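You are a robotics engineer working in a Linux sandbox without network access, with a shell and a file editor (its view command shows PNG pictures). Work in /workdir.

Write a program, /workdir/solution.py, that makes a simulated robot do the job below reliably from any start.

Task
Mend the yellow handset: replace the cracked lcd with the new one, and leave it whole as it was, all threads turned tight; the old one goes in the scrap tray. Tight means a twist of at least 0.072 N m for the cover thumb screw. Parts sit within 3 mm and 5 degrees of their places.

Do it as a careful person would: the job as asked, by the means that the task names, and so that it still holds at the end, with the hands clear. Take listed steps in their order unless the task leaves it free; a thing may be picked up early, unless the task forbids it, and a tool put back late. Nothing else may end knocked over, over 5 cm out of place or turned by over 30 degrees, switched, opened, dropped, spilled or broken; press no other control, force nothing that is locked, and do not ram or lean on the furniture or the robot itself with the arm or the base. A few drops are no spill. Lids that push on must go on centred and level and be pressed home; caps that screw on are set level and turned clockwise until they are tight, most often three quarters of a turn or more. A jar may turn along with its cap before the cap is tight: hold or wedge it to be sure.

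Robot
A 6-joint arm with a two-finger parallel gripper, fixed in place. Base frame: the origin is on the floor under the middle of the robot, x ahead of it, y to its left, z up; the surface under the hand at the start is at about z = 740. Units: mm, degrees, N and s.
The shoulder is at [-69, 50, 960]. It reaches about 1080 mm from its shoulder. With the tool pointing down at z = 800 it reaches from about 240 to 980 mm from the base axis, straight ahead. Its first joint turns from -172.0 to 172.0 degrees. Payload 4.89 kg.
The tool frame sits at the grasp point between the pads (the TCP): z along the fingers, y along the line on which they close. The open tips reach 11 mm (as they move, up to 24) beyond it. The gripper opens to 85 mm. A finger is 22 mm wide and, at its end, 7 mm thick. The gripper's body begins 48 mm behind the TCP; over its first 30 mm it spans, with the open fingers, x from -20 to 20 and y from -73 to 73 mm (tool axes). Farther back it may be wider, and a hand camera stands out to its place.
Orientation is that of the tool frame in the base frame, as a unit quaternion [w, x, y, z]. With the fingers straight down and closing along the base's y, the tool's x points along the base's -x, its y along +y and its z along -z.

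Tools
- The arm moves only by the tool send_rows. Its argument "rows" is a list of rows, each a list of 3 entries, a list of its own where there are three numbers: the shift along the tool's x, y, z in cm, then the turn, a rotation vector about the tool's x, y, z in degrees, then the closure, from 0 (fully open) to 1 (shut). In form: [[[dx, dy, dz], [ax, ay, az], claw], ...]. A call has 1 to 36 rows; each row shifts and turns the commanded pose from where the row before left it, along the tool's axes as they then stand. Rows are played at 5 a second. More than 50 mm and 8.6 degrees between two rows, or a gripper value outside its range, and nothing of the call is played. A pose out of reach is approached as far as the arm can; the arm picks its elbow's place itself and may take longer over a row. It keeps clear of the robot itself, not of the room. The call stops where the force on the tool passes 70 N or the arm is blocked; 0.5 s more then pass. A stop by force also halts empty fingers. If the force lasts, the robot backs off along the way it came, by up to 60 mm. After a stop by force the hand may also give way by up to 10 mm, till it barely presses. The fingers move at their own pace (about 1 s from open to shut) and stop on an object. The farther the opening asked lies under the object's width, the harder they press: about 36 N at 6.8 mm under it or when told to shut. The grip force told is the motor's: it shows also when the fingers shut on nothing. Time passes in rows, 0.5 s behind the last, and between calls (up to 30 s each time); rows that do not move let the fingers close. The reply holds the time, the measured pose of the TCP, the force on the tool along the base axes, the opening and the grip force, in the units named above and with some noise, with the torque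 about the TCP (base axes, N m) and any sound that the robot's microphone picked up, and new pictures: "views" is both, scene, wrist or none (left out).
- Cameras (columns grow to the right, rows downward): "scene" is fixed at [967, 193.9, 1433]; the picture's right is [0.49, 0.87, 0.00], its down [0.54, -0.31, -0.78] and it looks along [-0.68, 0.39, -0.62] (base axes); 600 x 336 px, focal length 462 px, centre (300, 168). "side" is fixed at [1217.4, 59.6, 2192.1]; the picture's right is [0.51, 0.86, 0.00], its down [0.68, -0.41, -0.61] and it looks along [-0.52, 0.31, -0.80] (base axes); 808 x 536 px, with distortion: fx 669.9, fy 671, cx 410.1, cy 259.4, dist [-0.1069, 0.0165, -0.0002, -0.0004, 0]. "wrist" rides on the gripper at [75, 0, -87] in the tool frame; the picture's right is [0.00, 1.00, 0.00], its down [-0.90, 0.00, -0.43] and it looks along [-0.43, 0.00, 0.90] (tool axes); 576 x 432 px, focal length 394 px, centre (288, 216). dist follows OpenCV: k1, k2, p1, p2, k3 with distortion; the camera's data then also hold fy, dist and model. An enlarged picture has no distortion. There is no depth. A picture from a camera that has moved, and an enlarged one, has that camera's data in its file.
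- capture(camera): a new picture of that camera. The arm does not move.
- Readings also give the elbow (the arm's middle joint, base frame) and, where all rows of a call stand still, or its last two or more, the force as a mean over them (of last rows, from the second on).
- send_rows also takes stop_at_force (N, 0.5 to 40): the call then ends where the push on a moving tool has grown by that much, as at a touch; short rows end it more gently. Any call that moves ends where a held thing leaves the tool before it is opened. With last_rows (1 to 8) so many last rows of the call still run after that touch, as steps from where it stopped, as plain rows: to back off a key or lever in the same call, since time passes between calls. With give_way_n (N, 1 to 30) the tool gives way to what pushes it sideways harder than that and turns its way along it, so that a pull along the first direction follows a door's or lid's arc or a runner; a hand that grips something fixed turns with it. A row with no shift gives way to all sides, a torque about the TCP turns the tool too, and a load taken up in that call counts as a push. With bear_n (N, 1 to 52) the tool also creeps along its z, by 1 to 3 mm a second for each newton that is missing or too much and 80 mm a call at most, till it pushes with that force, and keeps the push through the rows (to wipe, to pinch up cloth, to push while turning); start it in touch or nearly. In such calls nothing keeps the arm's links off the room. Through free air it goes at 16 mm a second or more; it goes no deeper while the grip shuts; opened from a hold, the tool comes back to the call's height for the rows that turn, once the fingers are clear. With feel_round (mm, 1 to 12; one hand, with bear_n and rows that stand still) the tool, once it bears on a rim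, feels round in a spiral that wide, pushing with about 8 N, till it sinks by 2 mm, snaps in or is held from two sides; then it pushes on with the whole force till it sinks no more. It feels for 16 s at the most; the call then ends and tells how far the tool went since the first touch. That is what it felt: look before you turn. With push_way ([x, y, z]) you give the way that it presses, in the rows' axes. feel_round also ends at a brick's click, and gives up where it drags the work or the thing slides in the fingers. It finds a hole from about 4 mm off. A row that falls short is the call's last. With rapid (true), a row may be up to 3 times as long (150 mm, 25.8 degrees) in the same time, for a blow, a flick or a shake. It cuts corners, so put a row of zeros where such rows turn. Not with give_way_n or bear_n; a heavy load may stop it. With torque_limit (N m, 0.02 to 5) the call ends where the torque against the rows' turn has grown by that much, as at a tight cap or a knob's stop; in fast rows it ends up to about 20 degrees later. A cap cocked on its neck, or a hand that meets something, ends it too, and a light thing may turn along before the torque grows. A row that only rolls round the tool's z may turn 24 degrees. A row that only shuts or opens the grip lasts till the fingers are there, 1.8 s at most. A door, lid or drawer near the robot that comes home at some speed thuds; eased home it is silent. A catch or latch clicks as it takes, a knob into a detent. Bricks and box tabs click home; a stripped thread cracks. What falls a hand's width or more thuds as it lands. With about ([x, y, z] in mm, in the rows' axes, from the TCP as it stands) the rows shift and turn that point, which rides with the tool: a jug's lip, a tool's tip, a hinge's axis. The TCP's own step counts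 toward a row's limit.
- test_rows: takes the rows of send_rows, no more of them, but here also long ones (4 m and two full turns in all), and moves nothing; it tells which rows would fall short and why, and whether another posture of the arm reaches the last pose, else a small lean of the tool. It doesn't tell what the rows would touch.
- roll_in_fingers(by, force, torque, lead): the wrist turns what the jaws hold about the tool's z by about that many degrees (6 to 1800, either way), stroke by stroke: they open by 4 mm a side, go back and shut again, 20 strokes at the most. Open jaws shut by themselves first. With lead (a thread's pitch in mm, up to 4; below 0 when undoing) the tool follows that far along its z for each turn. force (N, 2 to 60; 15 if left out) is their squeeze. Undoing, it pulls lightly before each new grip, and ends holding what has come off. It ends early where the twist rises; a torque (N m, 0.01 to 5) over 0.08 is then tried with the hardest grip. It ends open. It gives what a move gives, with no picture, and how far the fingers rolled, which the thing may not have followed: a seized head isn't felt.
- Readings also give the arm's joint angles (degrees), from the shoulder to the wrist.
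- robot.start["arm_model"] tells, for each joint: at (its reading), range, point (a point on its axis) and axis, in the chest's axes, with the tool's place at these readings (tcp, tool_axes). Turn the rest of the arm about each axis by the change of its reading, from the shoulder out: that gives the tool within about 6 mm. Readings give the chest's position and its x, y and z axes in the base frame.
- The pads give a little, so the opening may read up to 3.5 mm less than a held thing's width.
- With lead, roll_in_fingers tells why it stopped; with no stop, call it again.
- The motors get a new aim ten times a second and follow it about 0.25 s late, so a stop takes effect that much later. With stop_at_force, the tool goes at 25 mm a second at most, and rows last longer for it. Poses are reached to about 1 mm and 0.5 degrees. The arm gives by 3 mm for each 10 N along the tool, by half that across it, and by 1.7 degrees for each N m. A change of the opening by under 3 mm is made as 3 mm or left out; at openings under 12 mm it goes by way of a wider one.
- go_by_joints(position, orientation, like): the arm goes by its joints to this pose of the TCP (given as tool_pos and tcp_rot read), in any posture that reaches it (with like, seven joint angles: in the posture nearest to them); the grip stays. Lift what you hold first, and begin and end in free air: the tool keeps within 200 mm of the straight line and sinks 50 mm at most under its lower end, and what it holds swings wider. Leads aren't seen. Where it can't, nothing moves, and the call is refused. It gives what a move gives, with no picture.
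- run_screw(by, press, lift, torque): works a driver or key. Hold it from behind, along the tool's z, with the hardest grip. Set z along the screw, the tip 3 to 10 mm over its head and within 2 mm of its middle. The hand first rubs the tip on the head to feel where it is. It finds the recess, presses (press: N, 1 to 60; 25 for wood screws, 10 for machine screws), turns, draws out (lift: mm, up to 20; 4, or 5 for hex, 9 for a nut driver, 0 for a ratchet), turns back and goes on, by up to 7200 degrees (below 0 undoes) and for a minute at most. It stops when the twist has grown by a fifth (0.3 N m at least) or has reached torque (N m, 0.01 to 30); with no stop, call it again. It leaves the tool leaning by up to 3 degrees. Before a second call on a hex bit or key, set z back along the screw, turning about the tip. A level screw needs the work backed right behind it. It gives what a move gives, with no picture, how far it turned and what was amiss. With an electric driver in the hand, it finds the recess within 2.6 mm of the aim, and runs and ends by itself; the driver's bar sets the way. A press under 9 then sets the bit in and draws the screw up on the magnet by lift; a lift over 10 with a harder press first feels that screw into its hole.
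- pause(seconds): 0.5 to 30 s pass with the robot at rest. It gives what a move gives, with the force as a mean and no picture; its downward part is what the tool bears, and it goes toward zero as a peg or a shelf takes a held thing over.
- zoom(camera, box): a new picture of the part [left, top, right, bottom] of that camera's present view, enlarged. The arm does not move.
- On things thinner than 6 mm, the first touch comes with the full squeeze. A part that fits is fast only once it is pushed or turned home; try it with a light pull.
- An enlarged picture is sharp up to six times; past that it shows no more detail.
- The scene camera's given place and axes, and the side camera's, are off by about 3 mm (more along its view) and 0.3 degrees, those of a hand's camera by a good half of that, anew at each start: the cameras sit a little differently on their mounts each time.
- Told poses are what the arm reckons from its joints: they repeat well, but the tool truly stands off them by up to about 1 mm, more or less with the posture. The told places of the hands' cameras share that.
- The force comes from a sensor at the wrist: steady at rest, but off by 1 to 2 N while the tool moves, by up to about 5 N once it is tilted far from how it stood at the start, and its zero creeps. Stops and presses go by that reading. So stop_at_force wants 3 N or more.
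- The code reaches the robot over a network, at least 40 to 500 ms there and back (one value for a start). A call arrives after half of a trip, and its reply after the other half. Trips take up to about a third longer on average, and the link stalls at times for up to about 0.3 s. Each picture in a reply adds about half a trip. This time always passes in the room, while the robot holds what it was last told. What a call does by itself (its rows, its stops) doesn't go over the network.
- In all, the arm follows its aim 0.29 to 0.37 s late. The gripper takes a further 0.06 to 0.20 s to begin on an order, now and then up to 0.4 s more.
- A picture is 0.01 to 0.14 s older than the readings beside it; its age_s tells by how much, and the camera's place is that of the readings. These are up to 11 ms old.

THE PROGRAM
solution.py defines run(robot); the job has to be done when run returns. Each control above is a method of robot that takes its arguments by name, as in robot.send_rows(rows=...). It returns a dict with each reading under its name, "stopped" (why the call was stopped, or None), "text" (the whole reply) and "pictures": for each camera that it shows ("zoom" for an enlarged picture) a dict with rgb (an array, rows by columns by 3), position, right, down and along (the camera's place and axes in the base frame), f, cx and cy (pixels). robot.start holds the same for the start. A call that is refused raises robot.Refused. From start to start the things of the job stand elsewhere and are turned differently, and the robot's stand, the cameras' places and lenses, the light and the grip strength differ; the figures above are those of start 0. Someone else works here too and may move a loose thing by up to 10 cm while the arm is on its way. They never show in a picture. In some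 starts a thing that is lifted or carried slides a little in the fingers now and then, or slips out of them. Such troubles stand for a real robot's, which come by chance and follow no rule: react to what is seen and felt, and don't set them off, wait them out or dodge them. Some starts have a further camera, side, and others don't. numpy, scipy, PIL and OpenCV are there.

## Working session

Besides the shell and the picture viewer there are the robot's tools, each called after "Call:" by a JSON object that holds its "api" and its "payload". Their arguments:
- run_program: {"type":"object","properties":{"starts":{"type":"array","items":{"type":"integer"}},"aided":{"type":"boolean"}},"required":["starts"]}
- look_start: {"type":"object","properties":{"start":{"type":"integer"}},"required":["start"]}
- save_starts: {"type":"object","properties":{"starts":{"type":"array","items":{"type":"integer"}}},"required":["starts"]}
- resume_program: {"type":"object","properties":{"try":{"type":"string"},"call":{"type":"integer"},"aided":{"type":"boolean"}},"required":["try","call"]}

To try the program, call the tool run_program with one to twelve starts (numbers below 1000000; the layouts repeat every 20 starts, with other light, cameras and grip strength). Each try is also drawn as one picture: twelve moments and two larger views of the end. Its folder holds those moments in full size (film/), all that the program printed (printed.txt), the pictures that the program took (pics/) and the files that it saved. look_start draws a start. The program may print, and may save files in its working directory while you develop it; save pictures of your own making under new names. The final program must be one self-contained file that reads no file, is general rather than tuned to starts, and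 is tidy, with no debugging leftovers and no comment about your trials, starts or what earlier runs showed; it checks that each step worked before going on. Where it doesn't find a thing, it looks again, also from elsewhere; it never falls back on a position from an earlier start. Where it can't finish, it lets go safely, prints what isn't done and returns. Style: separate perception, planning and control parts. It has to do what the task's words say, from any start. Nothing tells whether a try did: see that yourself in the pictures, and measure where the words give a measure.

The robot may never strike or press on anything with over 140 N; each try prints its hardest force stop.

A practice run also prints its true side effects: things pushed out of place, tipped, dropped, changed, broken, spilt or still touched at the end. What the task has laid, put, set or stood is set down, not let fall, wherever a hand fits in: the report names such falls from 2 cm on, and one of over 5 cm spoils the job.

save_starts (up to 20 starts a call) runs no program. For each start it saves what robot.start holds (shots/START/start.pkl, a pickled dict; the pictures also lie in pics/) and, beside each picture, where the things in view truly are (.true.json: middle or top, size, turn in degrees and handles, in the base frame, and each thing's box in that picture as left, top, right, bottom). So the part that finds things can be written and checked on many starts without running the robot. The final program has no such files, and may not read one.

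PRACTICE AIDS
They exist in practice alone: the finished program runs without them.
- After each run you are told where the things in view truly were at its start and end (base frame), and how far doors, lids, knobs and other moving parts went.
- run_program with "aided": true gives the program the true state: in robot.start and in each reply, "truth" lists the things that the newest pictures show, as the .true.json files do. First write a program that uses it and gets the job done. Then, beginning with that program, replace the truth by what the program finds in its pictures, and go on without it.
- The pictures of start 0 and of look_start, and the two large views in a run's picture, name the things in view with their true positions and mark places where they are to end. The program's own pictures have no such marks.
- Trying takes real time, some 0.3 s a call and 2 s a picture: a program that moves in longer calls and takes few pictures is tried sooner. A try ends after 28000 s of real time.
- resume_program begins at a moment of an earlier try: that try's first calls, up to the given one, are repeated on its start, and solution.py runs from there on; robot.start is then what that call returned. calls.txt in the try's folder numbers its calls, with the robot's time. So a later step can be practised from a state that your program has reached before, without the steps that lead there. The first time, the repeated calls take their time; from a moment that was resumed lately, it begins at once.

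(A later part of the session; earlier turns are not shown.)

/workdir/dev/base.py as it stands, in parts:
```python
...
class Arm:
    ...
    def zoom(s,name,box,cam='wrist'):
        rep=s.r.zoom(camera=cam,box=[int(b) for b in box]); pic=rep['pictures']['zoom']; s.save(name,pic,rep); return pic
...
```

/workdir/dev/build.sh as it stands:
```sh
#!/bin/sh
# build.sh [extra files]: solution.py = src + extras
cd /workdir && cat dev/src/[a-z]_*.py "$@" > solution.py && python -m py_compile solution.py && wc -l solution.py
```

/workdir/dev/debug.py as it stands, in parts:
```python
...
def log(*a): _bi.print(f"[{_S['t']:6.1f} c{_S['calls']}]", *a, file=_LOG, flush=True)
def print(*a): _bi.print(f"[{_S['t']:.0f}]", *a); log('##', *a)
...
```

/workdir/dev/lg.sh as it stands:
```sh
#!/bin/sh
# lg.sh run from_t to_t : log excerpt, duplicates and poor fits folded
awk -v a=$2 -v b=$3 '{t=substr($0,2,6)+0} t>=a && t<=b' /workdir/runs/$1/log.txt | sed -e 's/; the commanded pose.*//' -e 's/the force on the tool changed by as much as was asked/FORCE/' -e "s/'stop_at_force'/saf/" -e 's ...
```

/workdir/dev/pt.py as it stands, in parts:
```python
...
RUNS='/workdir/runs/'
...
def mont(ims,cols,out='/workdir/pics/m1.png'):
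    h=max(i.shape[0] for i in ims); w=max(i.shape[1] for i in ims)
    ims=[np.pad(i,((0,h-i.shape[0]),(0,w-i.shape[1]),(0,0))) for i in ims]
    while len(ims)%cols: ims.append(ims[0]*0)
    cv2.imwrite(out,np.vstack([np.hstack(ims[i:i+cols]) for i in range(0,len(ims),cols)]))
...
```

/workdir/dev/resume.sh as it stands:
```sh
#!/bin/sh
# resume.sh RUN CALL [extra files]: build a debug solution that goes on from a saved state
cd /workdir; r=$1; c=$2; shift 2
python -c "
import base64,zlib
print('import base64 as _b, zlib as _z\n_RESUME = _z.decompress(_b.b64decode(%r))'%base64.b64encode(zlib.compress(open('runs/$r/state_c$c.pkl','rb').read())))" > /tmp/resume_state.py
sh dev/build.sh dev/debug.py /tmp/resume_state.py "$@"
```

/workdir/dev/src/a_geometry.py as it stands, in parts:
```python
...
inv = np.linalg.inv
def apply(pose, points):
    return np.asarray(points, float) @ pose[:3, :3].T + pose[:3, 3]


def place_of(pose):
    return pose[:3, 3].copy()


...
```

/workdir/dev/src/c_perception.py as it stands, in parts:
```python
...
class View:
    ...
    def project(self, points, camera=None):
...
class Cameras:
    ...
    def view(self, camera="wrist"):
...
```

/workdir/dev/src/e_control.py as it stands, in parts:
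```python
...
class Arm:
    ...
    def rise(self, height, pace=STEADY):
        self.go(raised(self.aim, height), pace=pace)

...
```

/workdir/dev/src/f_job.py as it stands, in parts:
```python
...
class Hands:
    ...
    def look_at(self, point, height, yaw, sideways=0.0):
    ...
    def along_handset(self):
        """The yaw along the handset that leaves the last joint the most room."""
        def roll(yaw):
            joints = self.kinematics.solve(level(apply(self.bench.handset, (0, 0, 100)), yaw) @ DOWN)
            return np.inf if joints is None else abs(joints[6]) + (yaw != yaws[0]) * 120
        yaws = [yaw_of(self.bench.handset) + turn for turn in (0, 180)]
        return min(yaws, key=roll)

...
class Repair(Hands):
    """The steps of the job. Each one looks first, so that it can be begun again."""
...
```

Call:
{"api": "run_program", "payload": {"starts": [14,15,16,17,18,19,23,24,43,44,63,64], "aided": true}}

```text
start 14: the program ran to its end; ended at 950 s after 418 calls; force stops 0; side effects: none; picture: runs/026_start14/film.png
truly, at the start (base frame, mm): new lcd middle [557.0, 522.0, 742.0], turned 18.0 degrees; handset chassis middle [440.0, 605.0, 768.0], turned 0.0 degrees; handset back cover middle [440.0, 605.0, 778.0], turned 0.0 degrees; handset front cover middle [440.0, 605.0, 770.0], turned 0.0 degrees; cover thumb screw middle [384.0, 605.0, 784.0], turned 0.0 degrees; cover thumb screw middle [493.0, 605.0, 784.0], turned 0.0 degrees; scrap top [640.0, 720.0, 744.0], turned 0.0 degrees
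truly, at the end (base frame, mm): new lcd middle [463.0, 605.0, 764.0], turned 0.0 degrees; handset chassis middle [440.0, 605.0, 768.0], turned 0.0 degrees; handset back cover middle [440.0, 604.0, 778.0], turned 0.0 degrees; handset front cover middle [440.0, 605.0, 770.0], turned 0.0 degrees; cover thumb screw middle [384.0, 605.0, 784.0], turned -28.0 degrees; cover thumb screw middle [493.0, 605.0, 784.0], turned 68.0 degrees; cracked lcd middle [640.0, 711.0, 746.0], turned -90.0 degrees; scrap top [640.0, 720.0, 744.0], turned 0.0 degrees; screw stand middle [440.0, 720.0, 746.0], turned 0.0 degrees; parts rest middle [630.0, 590.0, 746.0], turned 0.0 degrees; scrap tray middle [640.0, 720.0, 752.0], turned 0.0 degrees; parts rest middle [240.0, 695.0, 746.0], turned 0.0 degrees; leaflet middle [434.0, 956.0, 873.0], turned 0.0 degrees
[945] The handset is mended.

start 15: the program ran to its end; ended at 864 s after 420 calls; force stops 0; side effects: none; picture: runs/026_start15/film.png
truly, at the start (base frame, mm): new lcd middle [465.0, 679.0, 742.0], turned 80.0 degrees; handset chassis middle [555.0, 610.0, 768.0], turned -90.0 degrees; handset back cover middle [555.0, 610.0, 778.0], turned -90.0 degrees; handset front cover middle [555.0, 610.0, 770.0], turned -90.0 degrees; cover thumb screw middle [555.0, 666.0, 784.0], turned -90.0 degrees; cover thumb screw middle [555.0, 557.0, 784.0], turned -90.0 degrees; scrap top [670.0, 410.0, 744.0], turned -90.0 degrees; replacement screen middle [628.0, 125.0, 753.0], turned -90.0 degrees; parts rest middle [625.0, 125.0, 746.0], turned -90.0 degrees; slim battery middle [715.0, 125.0, 754.0], turned -90.0 degrees; thumb nut middle [675.0, 0.0, 747.0], turned -90.0 degrees; open phone body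 middle [532.0, 125.0, 755.0], turned -90.0 degrees; end stop middle [739.0, -28.0, 753.0], turned 0.0 degrees; end stop middle [739.0, -152.0, 753.0], turned 0.0 degrees; leaflet middle [914.0, -90.0, 873.0], turned -90.0 degrees; scrap tray middle [670.0, 410.0, 752.0], turned -90.0 degrees
truly, at the end (base frame, mm): new lcd middle [555.0, 589.0, 764.0], turned -90.0 degrees; handset chassis middle [555.0, 610.0, 768.0], turned -90.0 degrees; handset back cover middle [554.0, 611.0, 778.0], turned -90.0 degrees; handset front cover middle [555.0, 610.0, 770.0], turned -90.0 degrees; cover thumb screw middle [555.0, 666.0, 784.0], turned -24.0 degrees; cover thumb screw middle [555.0, 557.0, 784.0], turned -42.0 degrees; cracked lcd middle [670.0, 411.0, 746.0], turned -90.0 degrees; scrap top [670.0, 410.0, 744.0], turned -90.0 degrees; screw stand middle [670.0, 610.0, 746.0], turned -90.0 degrees; parts rest middle [540.0, 420.0, 746.0], turned -90.0 degrees; scrap tray middle [670.0, 410.0, 752.0], turned -90.0 degrees; parts rest middle [645.0, 810.0, 746.0], turned -90.0 degrees; leaflet middle [906.0, 608.0, 873.0], turned -89.0 degrees
[860] The handset is mended.

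start 16: the program ran to its end; ended at 811 s after 388 calls; force stops 0; side effects: none; picture: runs/026_start16/film.png
truly, at the start (base frame, mm): new lcd middle [645.0, 479.0, 749.0], turned 6.0 degrees; handset chassis middle [390.0, 555.0, 768.0], turned 0.0 degrees; handset back cover middle [390.0, 555.0, 778.0], turned 0.0 degrees; handset front cover middle [390.0, 555.0, 770.0], turned 0.0 degrees; cover thumb screw middle [334.0, 555.0, 784.0], turned 0.0 degrees; cover thumb screw middle [443.0, 555.0, 784.0], turned 0.0 degrees; scrap top [590.0, 670.0, 744.0], turned 0.0 degrees; parts rest middle [190.0, 645.0, 746.0], turned 0.0 degrees
truly, at the end (base frame, mm): new lcd middle [412.0, 555.0, 764.0], turned 0.0 degrees; handset chassis middle [390.0, 555.0, 768.0], turned 0.0 degrees; handset back cover middle [390.0, 554.0, 778.0], turned 0.0 degrees; handset front cover middle [390.0, 555.0, 770.0], turned 0.0 degrees; cover thumb screw middle [334.0, 555.0, 784.0], turned 69.0 degrees; cover thumb screw middle [361.0, 635.0, 746.0], turned 175.0 degrees; cracked lcd middle [590.0, 670.0, 746.0], turned 0.0 degrees; scrap top [590.0, 670.0, 744.0], turned 0.0 degrees; screw stand middle [390.0, 670.0, 746.0], turned 1.0 degrees; parts rest middle [604.0, 523.0, 746.0], turned -1.0 degrees; scrap tray middle [590.0, 670.0, 752.0], turned 0.0 degrees; leaflet middle [480.0, 869.0, 873.0], turned 4.0 degrees; parts rest middle [190.0, 645.0, 746.0], turned 0.0 degrees
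[419] While scrapping the old LCD: it slipped out of the fingers.
[804] While putting in a thumb screw: it slipped out of the fingers.
[806] Not done, from putting in a thumb screw on: a thumb screw has been dropped.

start 17: the program ran to its end; ended at 953 s after 433 calls; force stops 0; side effects: none; picture: runs/026_start17/film.png
truly, at the start (base frame, mm): new lcd middle [427.0, 673.0, 752.0], turned 41.0 degrees; handset chassis middle [390.0, 555.0, 768.0], turned 0.0 degrees; handset back cover middle [390.0, 555.0, 778.0], turned 0.0 degrees; handset front cover middle [390.0, 555.0, 770.0], turned 0.0 degrees; cover thumb screw middle [334.0, 555.0, 784.0], turned 0.0 degrees; cover thumb screw middle [443.0, 555.0, 784.0], turned 0.0 degrees; scrap top [590.0, 670.0, 744.0], turned 0.0 degrees; parts rest middle [190.0, 645.0, 746.0], turned 0.0 degrees; screw stand middle [420.0, 695.0, 746.0], turned 37.0 degrees; parts rest middle [580.0, 540.0, 746.0], turned 0.0 degrees; leaflet middle [491.0, 862.0, 873.0], turned -1.0 degrees
truly, at the end (base frame, mm): new lcd middle [412.0, 555.0, 764.0], turned 0.0 degrees; handset chassis middle [390.0, 555.0, 768.0], turned 0.0 degrees; handset back cover middle [390.0, 554.0, 778.0], turned 0.0 degrees; handset front cover middle [390.0, 555.0, 770.0], turned 0.0 degrees; cover thumb screw middle [334.0, 555.0, 784.0], turned 62.0 degrees; cover thumb screw middle [443.0, 555.0, 784.0], turned 45.0 degrees; cracked lcd middle [591.0, 669.0, 746.0], turned 0.0 degrees; scrap top [590.0, 670.0, 744.0], turned 0.0 degrees; parts rest middle [580.0, 540.0, 746.0], turned 0.0 degrees; screw stand middle [420.0, 695.0, 746.0], turned 37.0 degrees; scrap tray middle [590.0, 670.0,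 752.0], turned 0.0 degrees; leaflet middle [491.0, 862.0, 873.0], turned -1.0 degrees; parts rest middle [190.0, 645.0, 746.0], turned 0.0 degrees
[949] The handset is mended.

start 18: the program ran to its end; ended at 923 s after 410 calls; force stops 0; side effects: none; picture: runs/026_start18/film.png
truly, at the start (base frame, mm): new lcd middle [655.0, 468.0, 742.0], turned 147.0 degrees; handset chassis middle [390.0, 505.0, 768.0], turned 0.0 degrees; handset back cover middle [390.0, 505.0, 778.0], turned 0.0 degrees; handset front cover middle [390.0, 505.0, 770.0], turned 0.0 degrees; cover thumb screw middle [334.0, 505.0, 784.0], turned 0.0 degrees; cover thumb screw middle [443.0, 505.0, 784.0], turned 0.0 degrees; scrap top [590.0, 620.0, 744.0], turned 0.0 degrees; parts rest middle [190.0, 595.0, 746.0], turned 0.0 degrees; screw stand middle [390.0, 620.0, 746.0], turned 0.0 degrees
truly, at the end (base frame, mm): new lcd middle [412.0, 505.0, 764.0], turned 0.0 degrees; handset chassis middle [390.0, 505.0, 768.0], turned 0.0 degrees; handset back cover middle [389.0, 504.0, 778.0], turned 0.0 degrees; handset front cover middle [390.0, 505.0, 770.0], turned 0.0 degrees; cover thumb screw middle [334.0, 505.0, 784.0], turned 68.0 degrees; cover thumb screw middle [443.0, 505.0, 784.0], turned 67.0 degrees; cracked lcd middle [590.0, 620.0, 746.0], turned -1.0 degrees; scrap top [590.0, 620.0, 744.0], turned 0.0 degrees; screw stand middle [390.0, 620.0, 746.0], turned 0.0 degrees; parts rest middle [580.0, 490.0, 746.0], turned 0.0 degrees; scrap tray middle [590.0, 620.0, 752.0], turned 0.0 degrees; parts rest middle [190.0, 595.0, 746.0], turned 0.0 degrees; leaflet middle [483.0, 831.0, 873.0], turned 5.0 degrees
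[918] The handset is mended.

start 19: the program ran to its end; ended at 1036 s after 467 calls; force stops 0; side effects: none; picture: runs/026_start19/film.png
truly, at the start (base frame, mm): new lcd middle [719.0, 419.0, 742.0], turned 25.0 degrees; handset chassis middle [440.0, 505.0, 768.0], turned 0.0 degrees; handset back cover middle [440.0, 505.0, 778.0], turned 0.0 degrees; handset front cover middle [440.0, 505.0, 770.0], turned 0.0 degrees; cover thumb screw middle [384.0, 505.0, 784.0], turned 0.0 degrees; cover thumb screw middle [493.0, 505.0, 784.0], turned 0.0 degrees; scrap top [640.0, 620.0, 744.0], turned 0.0 degrees; screw stand middle [440.0, 620.0, 746.0], turned 0.0 degrees; parts rest middle [630.0, 490.0, 746.0], turned 0.0 degrees; parts rest middle [240.0, 595.0, 746.0], turned 0.0 degrees; scrap tray middle [640.0, 620.0, 752.0], turned 0.0 degrees; leaflet middle [429.0, 861.0, 873.0], turned 1.0 degrees
truly, at the end (base frame, mm): new lcd middle [462.0, 505.0, 764.0], turned 0.0 degrees; handset chassis middle [440.0, 505.0, 768.0], turned 0.0 degrees; handset back cover middle [440.0, 505.0, 778.0], turned 1.0 degrees; handset front cover middle [440.0, 505.0, 770.0], turned 0.0 degrees; cover thumb screw middle [384.0, 505.0, 784.0], turned 82.0 degrees; cover thumb screw middle [493.0, 505.0, 784.0], turned 81.0 degrees; cracked lcd middle [640.0, 620.0, 746.0], turned 0.0 degrees; scrap top [640.0, 620.0, 744.0], turned 0.0 degrees; screw stand middle [440.0, 620.0, 746.0], turned 0.0 degrees; parts rest middle [630.0, 490.0, 746.0], turned 0.0 degrees; scrap tray middle [640.0, 620.0, 752.0], turned 0.0 degrees; parts rest middle [240.0, 595.0, 746.0], turned 0.0 degrees; leaflet middle [429.0, 861.0, 873.0], turned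 1.0 degrees
[549] While fitting the main board: it slipped out of the fingers.
[1031] The handset is mended.

start 23: the program ran to its end; ended at 925 s after 423 calls; force stops 0; side effects: none; picture: runs/026_start23/film.png
truly, at the start (base frame, mm): new lcd middle [23.0, 630.0, 742.0], turned -123.0 degrees; handset chassis middle [103.0, 753.0, 768.0], turned -45.0 degrees; handset back cover middle [103.0, 753.0, 778.0], turned -45.0 degrees; handset front cover middle [103.0, 753.0, 770.0], turned -45.0 degrees; cover thumb screw middle [63.0, 793.0, 784.0], turned -45.0 degrees; cover thumb screw middle [140.0, 716.0, 784.0], turned -45.0 degrees; scrap top [325.0, 693.0, 744.0], turned -45.0 degrees; parts rest middle [226.0, 608.0, 746.0], turned -45.0 degrees
truly, at the end (base frame, mm): new lcd middle [118.0, 737.0, 764.0], turned -46.0 degrees; handset chassis middle [102.0, 753.0, 768.0], turned -45.0 degrees; handset back cover middle [102.0, 753.0, 778.0], turned -45.0 degrees; handset front cover middle [103.0, 753.0, 770.0], turned -45.0 degrees; cover thumb screw middle [63.0, 793.0, 784.0], turned -11.0 degrees; cover thumb screw middle [140.0, 716.0, 784.0], turned 2.0 degrees; cracked lcd middle [325.0, 693.0, 746.0], turned -45.0 degrees; scrap top [325.0, 693.0, 744.0], turned -45.0 degrees; screw stand middle [184.0, 834.0, 746.0], turned -45.0 degrees; parts rest middle [226.0, 608.0, 746.0], turned -45.0 degrees; scrap tray middle [325.0, 693.0, 752.0], turned -45.0 degrees; leaflet middle [417.0, 876.0, 873.0], turned -37.0 degrees; parts rest middle [25.0, 958.0, 746.0], turned -45.0 degrees
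[921] The handset is mended.

start 24: the program ran to its end; ended at 933 s after 415 calls; force stops 0; side effects: none; picture: runs/026_start24/film.png
truly, at the start (base frame, mm): new lcd middle [419.0, 397.0, 742.0], turned -49.0 degrees; handset chassis middle [340.0, 505.0, 768.0], turned 0.0 degrees; handset back cover middle [340.0, 505.0, 778.0], turned 0.0 degrees; handset front cover middle [340.0, 505.0, 770.0], turned 0.0 degrees; cover thumb screw middle [284.0, 505.0, 784.0], turned 0.0 degrees; cover thumb screw middle [393.0, 505.0, 784.0], turned 0.0 degrees; scrap top [540.0, 620.0, 744.0], turned 0.0 degrees; parts rest middle [530.0, 490.0, 746.0], turned 0.0 degrees
truly, at the end (base frame, mm): new lcd middle [362.0, 505.0, 764.0], turned 0.0 degrees; handset chassis middle [340.0, 505.0, 768.0], turned 0.0 degrees; handset back cover middle [340.0, 505.0, 778.0], turned 0.0 degrees; handset front cover middle [340.0, 505.0, 770.0], turned 0.0 degrees; cover thumb screw middle [284.0, 505.0, 784.0], turned 42.0 degrees; cover thumb screw middle [393.0, 505.0, 784.0], turned 85.0 degrees; cracked lcd middle [540.0, 620.0, 746.0], turned 0.0 degrees; scrap top [540.0, 620.0, 744.0], turned 0.0 degrees; screw stand middle [340.0, 620.0, 746.0], turned 0.0 degrees; parts rest middle [530.0, 490.0, 746.0], turned 0.0 degrees; scrap tray middle [540.0, 620.0, 752.0], turned 0.0 degrees; parts rest middle [140.0, 595.0, 746.0], turned 0.0 degrees; leaflet middle [356.0, 862.0, 873.0], turned -1.0 degrees
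[929] The handset is mended.

start 43: the program ran to its end; ended at 821 s after 365 calls; force stops 0; side effects: none; picture: runs/026_start43/film.png
truly, at the start (base frame, mm): new lcd middle [23.0, 630.0, 742.0], turned -123.0 degrees; handset chassis middle [103.0, 753.0, 768.0], turned -45.0 degrees; handset back cover middle [103.0, 753.0, 778.0], turned -45.0 degrees; handset front cover middle [103.0, 753.0, 770.0], turned -45.0 degrees; cover thumb screw middle [63.0, 793.0, 784.0], turned -45.0 degrees; cover thumb screw middle [140.0, 716.0, 784.0], turned -45.0 degrees; scrap top [325.0, 693.0, 744.0], turned -45.0 degrees
truly, at the end (base frame, mm): new lcd middle [119.0, 738.0, 764.0], turned -45.0 degrees; handset chassis middle [102.0, 753.0, 768.0], turned -45.0 degrees; handset back cover middle [102.0, 753.0, 778.0], turned -45.0 degrees; handset front cover middle [103.0, 753.0, 770.0], turned -45.0 degrees; cover thumb screw middle [63.0, 793.0, 784.0], turned -11.0 degrees; cover thumb screw middle [168.0, 848.0, 760.0], turned 38.0 degrees; cracked lcd middle [325.0, 693.0, 746.0], turned -45.0 degrees; scrap top [325.0, 693.0, 744.0], turned -45.0 degrees; screw stand middle [184.0, 834.0, 746.0], turned -45.0 degrees; scrap tray middle [325.0, 693.0, 752.0], turned -45.0 degrees; leaflet middle [417.0, 876.0, 873.0], turned -37.0 degrees; parts rest middle [226.0, 608.0, 746.0], turned -45.0 degrees; parts rest middle [25.0, 958.0, 746.0], turned -45.0 degrees
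[814] While putting in a thumb screw: it slipped out of the fingers.
[817] Not done, from putting in a thumb screw on: a thumb screw has been dropped.

start 44: the program ran to its end; ended at 954 s after 412 calls; force stops 0; side effects: none; picture: runs/026_start44/film.png
truly, at the start (base frame, mm): new lcd middle [419.0, 397.0, 742.0], turned -50.0 degrees; handset chassis middle [340.0, 505.0, 768.0], turned 0.0 degrees; handset back cover middle [340.0, 505.0, 778.0], turned 0.0 degrees; handset front cover middle [340.0, 505.0, 770.0], turned 0.0 degrees; cover thumb screw middle [284.0, 505.0, 784.0], turned 0.0 degrees; cover thumb screw middle [393.0, 505.0, 784.0], turned 0.0 degrees; scrap top [540.0, 620.0, 744.0], turned 0.0 degrees; parts rest middle [140.0, 595.0, 746.0], turned 0.0 degrees
truly, at the end (base frame, mm): new lcd middle [363.0, 505.0, 764.0], turned 0.0 degrees; handset chassis middle [340.0, 505.0, 768.0], turned 0.0 degrees; handset back cover middle [340.0, 504.0, 778.0], turned 0.0 degrees; handset front cover middle [340.0, 505.0, 770.0], turned 0.0 degrees; cover thumb screw middle [284.0, 505.0, 784.0], turned 19.0 degrees; cover thumb screw middle [393.0, 505.0, 784.0], turned 83.0 degrees; cracked lcd middle [540.0, 620.0, 746.0], turned 0.0 degrees; scrap top [540.0, 620.0, 744.0], turned 0.0 degrees; screw stand middle [340.0, 620.0, 746.0], turned 0.0 degrees; parts rest middle [530.0, 490.0, 746.0], turned 0.0 degrees; scrap tray middle [540.0, 620.0, 752.0], turned 0.0 degrees; parts rest middle [140.0, 595.0, 746.0], turned 0.0 degrees; leaflet middle [356.0, 862.0, 873.0], turned -1.0 degrees
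[562] While fitting the main board: it slipped out of the fingers.
[949] The handset is mended.

start 63: the program ran to its end; ended at 1100 s after 446 calls; force stops 0; side effects: none; picture: runs/026_start63/film.png
truly, at the start (base frame, mm): new lcd middle [23.0, 630.0, 742.0], turned -123.0 degrees; handset chassis middle [103.0, 753.0, 768.0], turned -45.0 degrees; handset back cover middle [103.0, 753.0, 778.0], turned -45.0 degrees; handset front cover middle [103.0, 753.0, 770.0], turned -45.0 degrees; cover thumb screw middle [63.0, 793.0, 784.0], turned -45.0 degrees; cover thumb screw middle [140.0, 716.0, 784.0], turned -45.0 degrees; scrap top [325.0, 693.0, 744.0], turned -45.0 degrees; parts rest middle [226.0, 608.0, 746.0], turned -45.0 degrees; screw stand middle [184.0, 834.0, 746.0], turned -45.0 degrees
truly, at the end (base frame, mm): new lcd middle [118.0, 737.0, 764.0], turned -45.0 degrees; handset chassis middle [102.0, 753.0, 768.0], turned -45.0 degrees; handset back cover middle [102.0, 753.0, 778.0], turned -45.0 degrees; handset front cover middle [103.0, 753.0, 770.0], turned -45.0 degrees; cover thumb screw middle [63.0, 793.0, 784.0], turned -34.0 degrees; cover thumb screw middle [140.0, 716.0, 784.0], turned 15.0 degrees; cracked lcd middle [324.0, 693.0, 746.0], turned -46.0 degrees; scrap top [325.0, 693.0, 744.0], turned -45.0 degrees; screw stand middle [184.0, 834.0, 746.0], turned -45.0 degrees; parts rest middle [226.0, 608.0, 746.0], turned -45.0 degrees; scrap tray middle [325.0, 693.0, 752.0], turned -45.0 degrees; leaflet middle [417.0, 876.0, 873.0], turned -37.0 degrees; parts rest middle [25.0, 958.0, 746.0], turned -45.0 degrees
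[540] While fitting the new LCD: it slipped out of the fingers.
[592] While fitting the new LCD: it slipped out of the fingers.
[1095] The handset is mended.

start 64: the program ran to its end; ended at 966 s after 417 calls; force stops 0; side effects: none; picture: runs/026_start64/film.png
truly, at the start (base frame, mm): new lcd middle [419.0, 397.0, 742.0], turned -50.0 degrees; handset chassis middle [340.0, 505.0, 768.0], turned 0.0 degrees; handset back cover middle [340.0, 505.0, 778.0], turned 0.0 degrees; handset front cover middle [340.0, 505.0, 770.0], turned 0.0 degrees; cover thumb screw middle [284.0, 505.0, 784.0], turned 0.0 degrees; cover thumb screw middle [393.0, 505.0, 784.0], turned 0.0 degrees; scrap top [540.0, 620.0, 744.0], turned 0.0 degrees; screw stand middle [340.0, 620.0, 746.0], turned 0.0 degrees; parts rest middle [530.0, 490.0, 746.0], turned 0.0 degrees; parts rest middle [140.0, 595.0, 746.0], turned 0.0 degrees; scrap tray middle [540.0, 620.0, 752.0], turned 0.0 degrees
truly, at the end (base frame, mm): new lcd middle [363.0, 505.0, 764.0], turned 0.0 degrees; handset chassis middle [340.0, 505.0, 768.0], turned 0.0 degrees; handset back cover middle [340.0, 504.0, 778.0], turned 0.0 degrees; handset front cover middle [340.0, 505.0, 770.0], turned 0.0 degrees; cover thumb screw middle [284.0, 505.0, 784.0], turned 38.0 degrees; cover thumb screw middle [393.0, 505.0, 784.0], turned 53.0 degrees; cracked lcd middle [540.0, 620.0, 746.0], turned 0.0 degrees; scrap top [540.0, 620.0, 744.0], turned 0.0 degrees; screw stand middle [340.0, 620.0, 746.0], turned 0.0 degrees; parts rest middle [530.0, 490.0, 746.0], turned 0.0 degrees; scrap tray middle [540.0, 620.0, 752.0], turned 0.0 degrees; parts rest middle [140.0, 595.0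, 746.0], turned 0.0 degrees; leaflet middle [356.0, 862.0, 873.0], turned -1.0 degrees
[961] The handset is mended.
```

```bash
cd /workdir && cp -r dev/src dev/src_026 && sh dev/lg.sh 026_start16 780 812; echo ------; sh dev/lg.sh 026_start43 795 822; tail -5 runs/026_start16/calls.txt | cut -c1-300; tail -12 runs/026_start43/calls.txt | cut -c1-200
```

```text
[ 780.5 c372] view v081 wrist
[ 782.0 c373] p=[379.4 710.3 856.9] e=[-0.1 0.3 0.1] 0.2 r4 j6=55.7 F=[0.1, -0.1, 1.1] Tz=-0.02 gap=85.0 ff=0.0 
[ 782.9 c374] view v082 wrist
[ 782.9 c374] fit screw stand ['v081', 'v082'] [391.25 669.86 739.8 ] y0.01 t-0.0,0.0 sup 0.98 seen 1.00
[ 782.9 c374] < locate [391.25 669.86 739.8 ] y0.01 t-0.0,0.0 truth [390.0, 670.0, 746.0] y0.0 t0
[ 787.5 c375] p=[408.4 669.9 807.4] e=[ 0.2 0. -0.5] 0.2 r15 j6=-50.2 F=[0.0, 0.7, 1.0] Tz=0.01 gap=26.5 ff=0.1 
[ 788.8 c376] p=[408.4 670.1 791.6] e=[ 0.2 0.2 -0.3] 0.0 r3 j6=-50.1 F=[0.1, 0.8, 1.3] Tz=0.01 gap=26.5 ff=0.1 
[ 791.5 c377] p=[408.3 670.1 777.4] e=[ 0. 0.2 -0.5] -0.0 r10 {saf: 4} j6=-50.1 F=[0.2, 0.6, 1.4] Tz=0.02 gap=26.5 ff=0.0 
[ 792.8 c378] p=[408.2 670.1 777.4] e=[-0.1 0.2 -0.5] -0.0 r1 j6=-50.1 F=[0.2, 0.5, 1.1] Tz=0.02 gap=14.8 ff=25.0 
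[ 794.1 c379] p=[408.2 670.1 777.4] e=[-0.1 0.2 -0.5] -0.0 r1 j6=-50.1 F=[0.0, 0.6, 1.6] Tz=0.02 gap=25.7 ff=0.1 
[ 795.6 c380] p=[408.2 670.1 777.3] e=[-0.1 0.2 -0.6] 0.4 r4 {'rapid': True} j6=-140.2 F=[0.1, 0.4, 1.0] Tz=0.01 gap=25.7 ff=0.1 
[ 796.9 c381] p=[408.2 670.2 777.3] e=[-0.1 0.3 -0.6] 0.2 r1 j6=-140.1 F=[0.2, 0.7, 0.9] Tz=0.03 gap=14.8 ff=38.2 
[ 796.9 c381] > lift_clear
[ 801.2 c382] p=[408. 670.1 794.2] e=[-0.3 0.2 -0.2] 0.2 r18 {saf: 4.5} j6=-140.1 F=[0.3, 0.0, 0.5] Tz=0.01 gap=14.8 ff=37.7 
[ 801.2 c382] > insert [443.72 554.99 779.82] y-151.09 t0.0,0.0
[ 803.5 c383] p=[442. 561.1 822.9] e=[-1.7 6.1 0.5] -0.9 r10 j6=-163.7 F=[0.5, 0.8, 0.7] Tz=0.01 gap=0.0 ff=31.0 stopped in row 9: the held thing left the tool
[ 803.5 c383] ## While putting in a thumb screw: it slipped out of the fingers.
[ 803.5 c383] === STATE c383 step 13
[ 803.5 c383] > make_safe
[ 803.5 c383] > let_go
[ 804.8 c384] p=[442.1 561. 822.8] e=[ 0.1 -0.1 -0.1] 0.1 r1 j6=-163.7 F=[0.0, 1.0, 1.0] Tz=0.0 gap=10.9 ff=0.0 
[ 806.3 c385] p=[441.8 560.5 852.8] e=[-0.3 -0.6 -0.1] 0.1 r4 j6=-163.7 F=[0.2, 0.5, 0.5] Tz=0.01 gap=10.9 ff=0.1 
[ 806.3 c385] > put_in_screw thumb screw
[ 806.3 c385] > fetch_screw thumb screw
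[ 806.3 c385] ## Not done, from putting in a thumb screw on: a thumb screw has been dropped.
[ 806.3 c385] > withdraw
[ 806.3 c385] === STATE c385 step 13
[ 806.3 c385] > make_safe
[ 806.3 c385] > let_go
[ 807.6 c386] p=[441.8 560.5 852.7] e=[-0.3 -0.6 -0.2] 0.1 r1 j6=-163.7 F=[0.2, 0.8, 0.2] Tz=0.0 gap=21.8 ff=0.0 
[ 809.1 c387] p=[441.8 560.4 883.3] e=[-0.3 -0.6 0.4] 0.1 r4 j6=-163.7 F=[0.3, 0.8, 0.4] Tz=0.0 gap=21.8 ff=0.0 
[ 810.8 c388] p=[441.8 560.5 963.1] e=[-0.3 -0.5 0.2] 0.1 r5 j6=-163.7 F=[0.5, 0.3, 0.7] Tz=-0.01 gap=21.8 ff=0.1 
------
[ 796.9 c352] p=[196.8 822.6 807.7] e=[ 0.2 0.1 -0.2] -0.1 r22 j6=-49.9 F=[0.3, 0.6, 0.0] Tz=0.02 gap=26.4 ff=0.1 
[ 798.3 c353] p=[196.9 822.8 791.8] e=[ 0.3 0.3 -0.1] -0.2 r3 j6=-49.8 F=[0.1, 0.3, 0.0] Tz=0.01 gap=26.4 ff=0.0 
[ 801.1 c354] p=[196.8 822.4 778.1] e=[ 0.2 -0.1 0.2] -0.2 r10 {saf: 4} j6=-49.8 F=[-0.5, 0.0, 0.3] Tz=-0.01 gap=26.4 ff=0.1 
[ 803.1 c355] p=[196.8 822.4 778.2] e=[ 0.2 -0.1 0.3] -0.2 r1 j6=-49.8 F=[-0.6, 0.0, 2.8] Tz=-0.01 gap=14.8 ff=21.1 
[ 804.3 c356] p=[196.8 822.4 778.1] e=[ 0.2 -0.1 0.2] -0.2 r1 j6=-49.8 F=[-0.3, 0.3, 0.5] Tz=0.0 gap=25.6 ff=0.1 
[ 805.9 c357] p=[196.9 822.5 777.8] e=[ 0.3 0. -0.1] 0.1 r4 {'rapid': True} j6=-140.4 F=[-0.1, 0.8, 0.4] Tz=-0.01 gap=25.6 ff=0.0 
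[ 807.5 c358] p=[196.8 822.4 777.7] e=[ 0.2 -0.1 -0.2] 0.1 r1 j6=-140.3 F=[-0.3, 0.9, 0.0] Tz=-0.02 gap=14.8 ff=37.4 
[ 807.5 c358] > lift_clear
[ 812.1 c359] p=[197. 822.4 795.3] e=[ 0.4 -0.1 0.1] 0.1 r19 {saf: 4.5} j6=-140.3 F=[-0.3, 0.9, -0.4] Tz=-0.02 gap=14.8 ff=37.0 
[ 812.1 c359] > insert [140.28 715.84 779.82] y-122.15 t0.0,0.0
[ 813.6 c360] p=[181.5 793.2 822.9] e=[41.2 77.4 -0.3] -19.3 r10 j6=-146.9 F=[-0.5, 0.3, 0.4] Tz=-0.02 gap=0.0 ff=29.8 stopped in row 4: the held thing left the tool
[ 813.6 c360] ## While putting in a thumb screw: it slipped out of the fingers.
[ 813.6 c360] === STATE c360 step 13
[ 813.6 c360] > make_safe
[ 813.6 c360] > let_go
[ 815.0 c361] p=[181.6 793.2 823.1] e=[0.1 0. 0.2] -0.0 r1 j6=-146.9 F=[-0.2, 0.5, 0.5] Tz=-0.02 gap=10.8 ff=0.0 
[ 816.6 c362] p=[181.8 793.6 853. ] e=[0.2 0.5 0.1] -0.0 r4 j6=-146.9 F=[-0.5, 0.9, -0.3] Tz=-0.02 gap=10.8 ff=0.0 
[ 816.6 c362] > put_in_screw thumb screw
[ 816.6 c362] > fetch_screw thumb screw
[ 816.6 c362] ## Not done, from putting in a thumb screw on: a thumb screw has been dropped.
[ 816.6 c362] > withdraw
[ 816.6 c362] === STATE c362 step 13
[ 816.6 c362] > make_safe
[ 816.6 c362] > let_go
[ 818.0 c363] p=[181.9 793.5 852.8] e=[ 0.3 0.4 -0.1] -0.0 r1 j6=-146.9 F=[-0.4, 1.1, -0.2] Tz=-0.03 gap=22.0 ff=0.0 
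[ 819.6 c364] p=[181.9 793.4 882.9] e=[0.2 0.4 0. ] -0.0 r4 j6=-146.9 F=[-0.6, 1.0, -0.7] Tz=-0.02 gap=22.0 ff=0.0 
[ 821.4 c365] p=[181.6 793.2 962.7] e=[-0.1 0.2 -0.2] -0.0 r5 j6=-146.9 F=[-0.4, 0.8, -0.2] Tz=-0.01 gap=22.0 ff=0.1 
384 804.8 s send_rows
385 806.3 s send_rows
386 807.6 s send_rows
387 809.1 s send_rows
388 810.8 s send_rows
354 801.1 s send_rows
355 803.1 s send_rows
356 804.3 s send_rows
357 805.9 s send_rows
358 807.5 s send_rows
359 812.1 s send_rows
360 813.6 s send_rows
361 815.0 s send_rows
362 816.6 s send_rows
363 818.0 s send_rows
364 819.6 s send_rows
365 821.4 s send_rows
```

View /workdir/runs/026_start16/film.png

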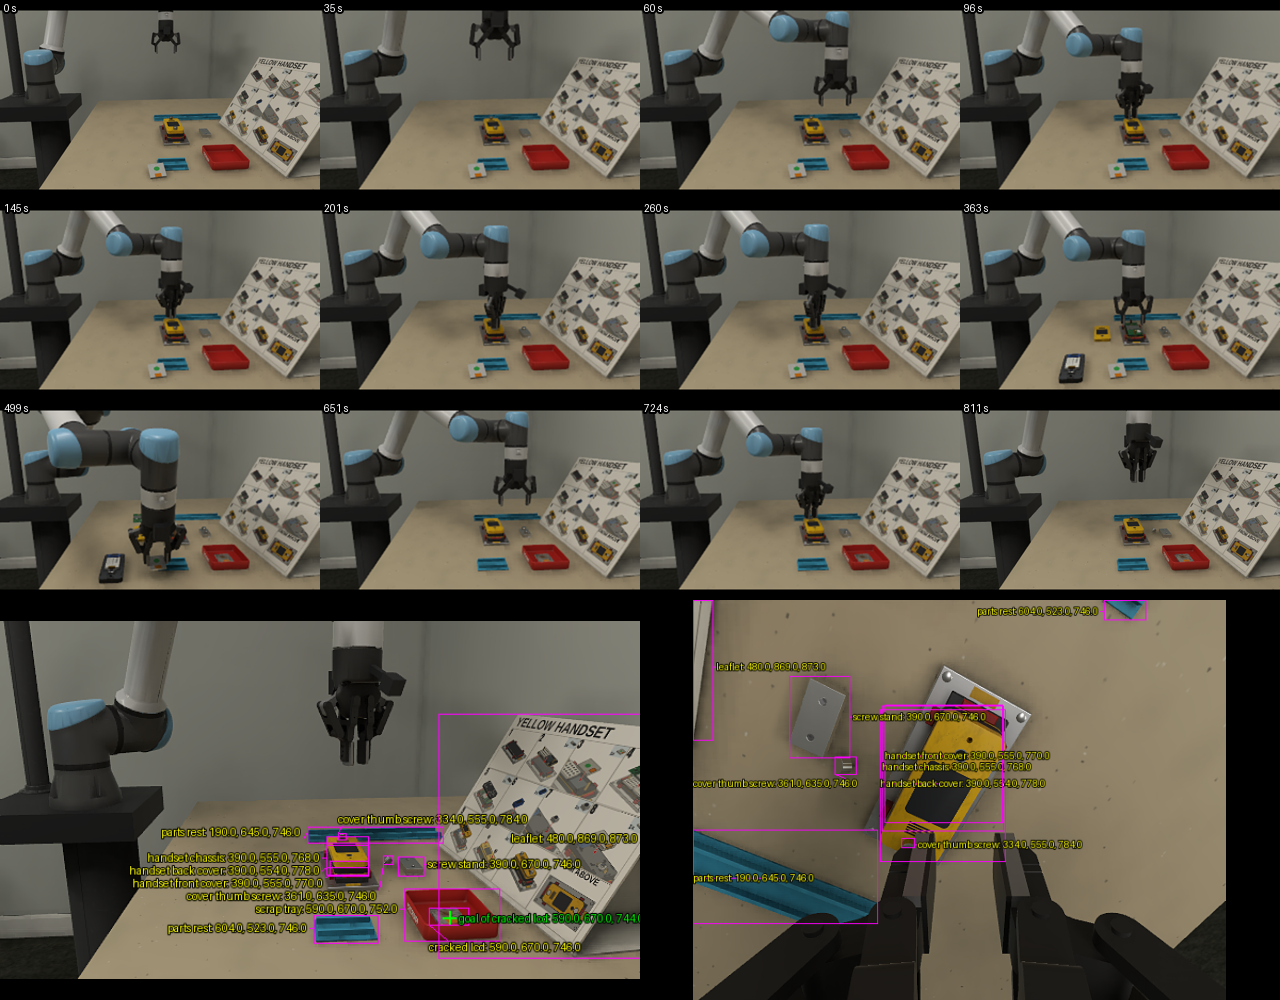

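View /workdir/runs/026_start43/film.png

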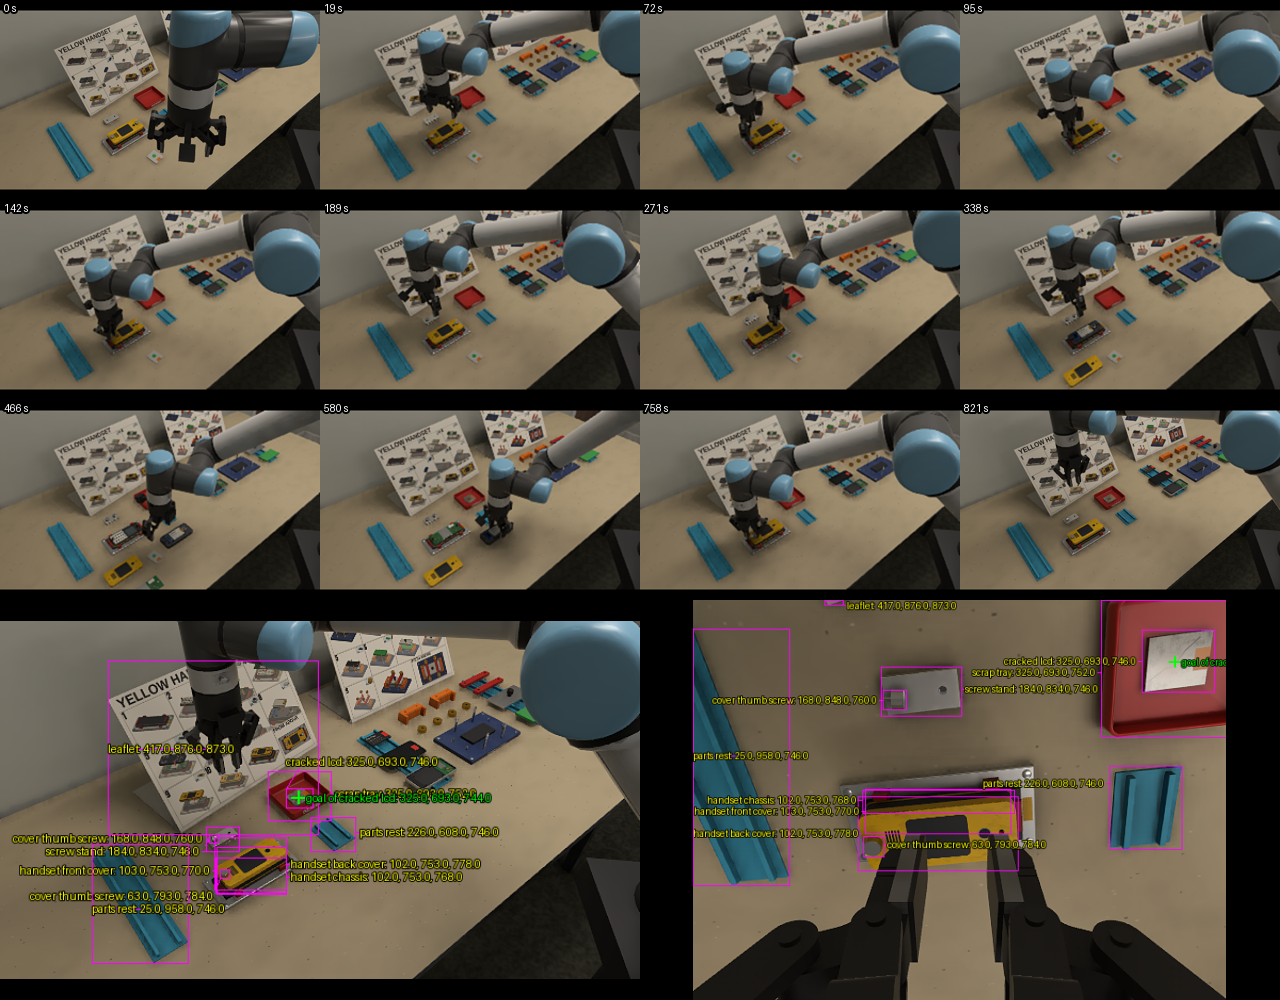

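```bash
cd /workdir && cat > /tmp/x1.py <<'EOF'

def _exp(robot):
    job = Repair(robot); arm = job.arm
    job.load = None; arm.holding = None
    arm.rise(40); job.cameras.view()
    tr = [t for t in _S['rep']['truth'] if 'thumb screw' in t['name']]
    for t in tr: log(t)
    H = job.bench.handset
    t = max(tr, key=lambda t: abs(apply(inv(H), t['centre'])[1]))
    c = np.array(t['centre'])
    for h, yaw, side in ((200, 0, 0), (105, 0, -40), (105, 0, 40), (55, 0, 0), (55, 90, 0), (55, -90, 0)):
        v = job.look_at(c, h, job.along_handset() + yaw, side)
        if v is None: continue
        x, y = v.project(c)
        r = 20 * 394 / np.linalg.norm(place_of(v.pose) - c)
        rep = robot.zoom(camera='wrist', box=[int(x - r), int(y - r), int(x + r), int(y + r)])
        log({k: (getattr(p, 'shape', p)) for k, p in rep['pictures']['zoom'].items()}, rep['text'], rep.keys())
    for t in _S['rep'].get('truth') or []: log(t)
_run = _exp
EOF
sh dev/resume.sh 026_start16 383 /tmp/x1.py
```

```text
1728 solution.py
```

Call:
{"api": "resume_program", "payload": {"try": "026_start16", "call": 383, "aided": true}}

```text
start 16: the program ran to its end; ended at 834 s after 20 calls; force stops 0; side effects: none; picture: runs/027_start16/film.png
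truly, at the start (base frame, mm): new lcd middle [645.0, 479.0, 749.0], turned 6.0 degrees; handset chassis middle [390.0, 555.0, 768.0], turned 0.0 degrees; handset back cover middle [390.0, 555.0, 778.0], turned 0.0 degrees; handset front cover middle [390.0, 555.0, 770.0], turned 0.0 degrees; cover thumb screw middle [334.0, 555.0, 784.0], turned 0.0 degrees; cover thumb screw middle [443.0, 555.0, 784.0], turned 0.0 degrees; scrap top [590.0, 670.0, 744.0], turned 0.0 degrees; parts rest middle [190.0, 645.0, 746.0], turned 0.0 degrees
truly, at the end (base frame, mm): new lcd middle [412.0, 555.0, 764.0], turned 0.0 degrees; handset chassis middle [390.0, 555.0, 768.0], turned 0.0 degrees; handset back cover middle [390.0, 554.0, 778.0], turned 0.0 degrees; handset front cover middle [390.0, 555.0, 770.0], turned 0.0 degrees; cover thumb screw middle [334.0, 555.0, 784.0], turned 69.0 degrees; cover thumb screw middle [361.0, 635.0, 746.0], turned 175.0 degrees; cracked lcd middle [590.0, 670.0, 746.0], turned 0.0 degrees; scrap top [590.0, 670.0, 744.0], turned 0.0 degrees; screw stand middle [390.0, 670.0, 746.0], turned 1.0 degrees; parts rest middle [190.0, 645.0, 746.0], turned 0.0 degrees; scrap tray middle [590.0, 670.0, 752.0], turned 0.0 degrees; leaflet middle [480.0, 869.0, 873.0], turned 4.0 degrees; parts rest middle [604.0, 523.0, 746.0], turned -1.0 degrees
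```

```bash
cd /workdir && sh dev/resume.sh 026_start43 360 /tmp/x1.py
```

```text
1728 solution.py
```

Call:
{"api": "resume_program", "payload": {"try": "026_start43", "call": 360, "aided": true}}

```text
start 43: the program ran to its end; ended at 847 s after 20 calls; force stops 0; side effects: none; picture: runs/028_start43/film.png
truly, at the start (base frame, mm): new lcd middle [23.0, 630.0, 742.0], turned -123.0 degrees; handset chassis middle [103.0, 753.0, 768.0], turned -45.0 degrees; handset back cover middle [103.0, 753.0, 778.0], turned -45.0 degrees; handset front cover middle [103.0, 753.0, 770.0], turned -45.0 degrees; cover thumb screw middle [63.0, 793.0, 784.0], turned -45.0 degrees; cover thumb screw middle [140.0, 716.0, 784.0], turned -45.0 degrees; scrap top [325.0, 693.0, 744.0], turned -45.0 degrees
truly, at the end (base frame, mm): new lcd middle [119.0, 738.0, 764.0], turned -45.0 degrees; handset chassis middle [102.0, 753.0, 768.0], turned -45.0 degrees; handset back cover middle [102.0, 753.0, 778.0], turned -45.0 degrees; handset front cover middle [103.0, 753.0, 770.0], turned -45.0 degrees; cover thumb screw middle [63.0, 793.0, 784.0], turned -11.0 degrees; cover thumb screw middle [168.0, 848.0, 760.0], turned 38.0 degrees; cracked lcd middle [325.0, 693.0, 746.0], turned -45.0 degrees; scrap top [325.0, 693.0, 744.0], turned -45.0 degrees; screw stand middle [184.0, 834.0, 746.0], turned -45.0 degrees; parts rest middle [25.0, 958.0, 746.0], turned -45.0 degrees; scrap tray middle [325.0, 693.0, 752.0], turned -45.0 degrees; parts rest middle [226.0, 608.0, 746.0], turned -45.0 degrees; leaflet middle [417.0, 876.0, 873.0], turned -37.0 degrees
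```

```bash
cd /workdir && grep -h "thumb screw\|zoom" runs/027_start16/log.txt runs/028_start43/log.txt | cut -c1-420 | head -14; ls runs/027_start16/pics | head -40; python - <<'EOF'
exec(open('/workdir/dev/pt.py').read())
ims=[]
for r in ('027_start16','028_start43'):
    for f in sorted(glob.glob(f'{RUNS}{r}/pics/*zoom*.png')):
        im=cv2.imread(f); print(im.shape); ims.append(cv2.resize((255*(im/255.)**0.7).astype('u1'),(260,260)))
mont(ims,6)
EOF
```

```text
[ 805.7 c385] {'name': 'cover thumb screw', 'centre': [334.0, 555.0, 784.0], 'size': [15.0, 15.0, 16.0], 'yaw': 69.0, 'tilt': 0, 'foot_top_z': [776.0, 792.0]}
[ 805.7 c385] {'name': 'cover thumb screw', 'centre': [361.0, 635.0, 746.0], 'size': [15.0, 15.0, 16.0], 'yaw': 175.0, 'tilt': 48, 'foot_top_z': [734.0, 759.0]}
[ 833.3 c403] {'name': 'cover thumb screw', 'centre': [334.0, 555.0, 784.0], 'size': [15.0, 15.0, 16.0], 'yaw': 69.0, 'tilt': 0, 'foot_top_z': [776.0, 792.0]}
[ 833.3 c403] {'name': 'cover thumb screw', 'centre': [361.0, 635.0, 746.0], 'size': [15.0, 15.0, 16.0], 'yaw': 175.0, 'tilt': 48, 'foot_top_z': [734.0, 759.0]}
[ 816.0 c362] {'name': 'cover thumb screw', 'centre': [63.0, 793.0, 784.0], 'size': [15.0, 15.0, 16.0], 'yaw': -11.0, 'tilt': 0, 'foot_top_z': [776.0, 792.0]}
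[ 816.0 c362] {'name': 'cover thumb screw', 'centre': [168.0, 848.0, 760.0], 'size': [15.0, 15.0, 16.0], 'yaw': 38.0, 'tilt': 90, 'foot_top_z': [750.0, 769.0]}
[ 846.1 c380] {'name': 'cover thumb screw', 'centre': [63.0, 793.0, 784.0], 'size': [15.0, 15.0, 16.0], 'yaw': -11.0, 'tilt': 0, 'foot_top_z': [776.0, 792.0]}
[ 846.1 c380] {'name': 'cover thumb screw', 'centre': [168.0, 848.0, 760.0], 'size': [15.0, 15.0, 16.0], 'yaw': 38.0, 'tilt': 90, 'foot_top_z': [750.0, 769.0]}
439_wrist.json
439_wrist.png
441_wrist.json
441_wrist.png
442_zoom.json
442_zoom.png
444_wrist.json
444_wrist.png
445_zoom.json
445_zoom.png
447_wrist.json
447_wrist.png
448_zoom.json
448_zoom.png
450_wrist.json
450_wrist.png
451_zoom.json
451_zoom.png
453_wrist.json
453_wrist.png
454_zoom.json
454_zoom.png
456_wrist.json
456_wrist.png
457_zoom.json
457_zoom.png
(432, 576, 3)
(432, 576, 3)
(432, 576, 3)
(432, 576, 3)
(432, 576, 3)
(432, 576, 3)
(432, 576, 3)
(432, 576, 3)
(432, 576, 3)
(432, 576, 3)
(432, 576, 3)
(432, 576, 3)
```

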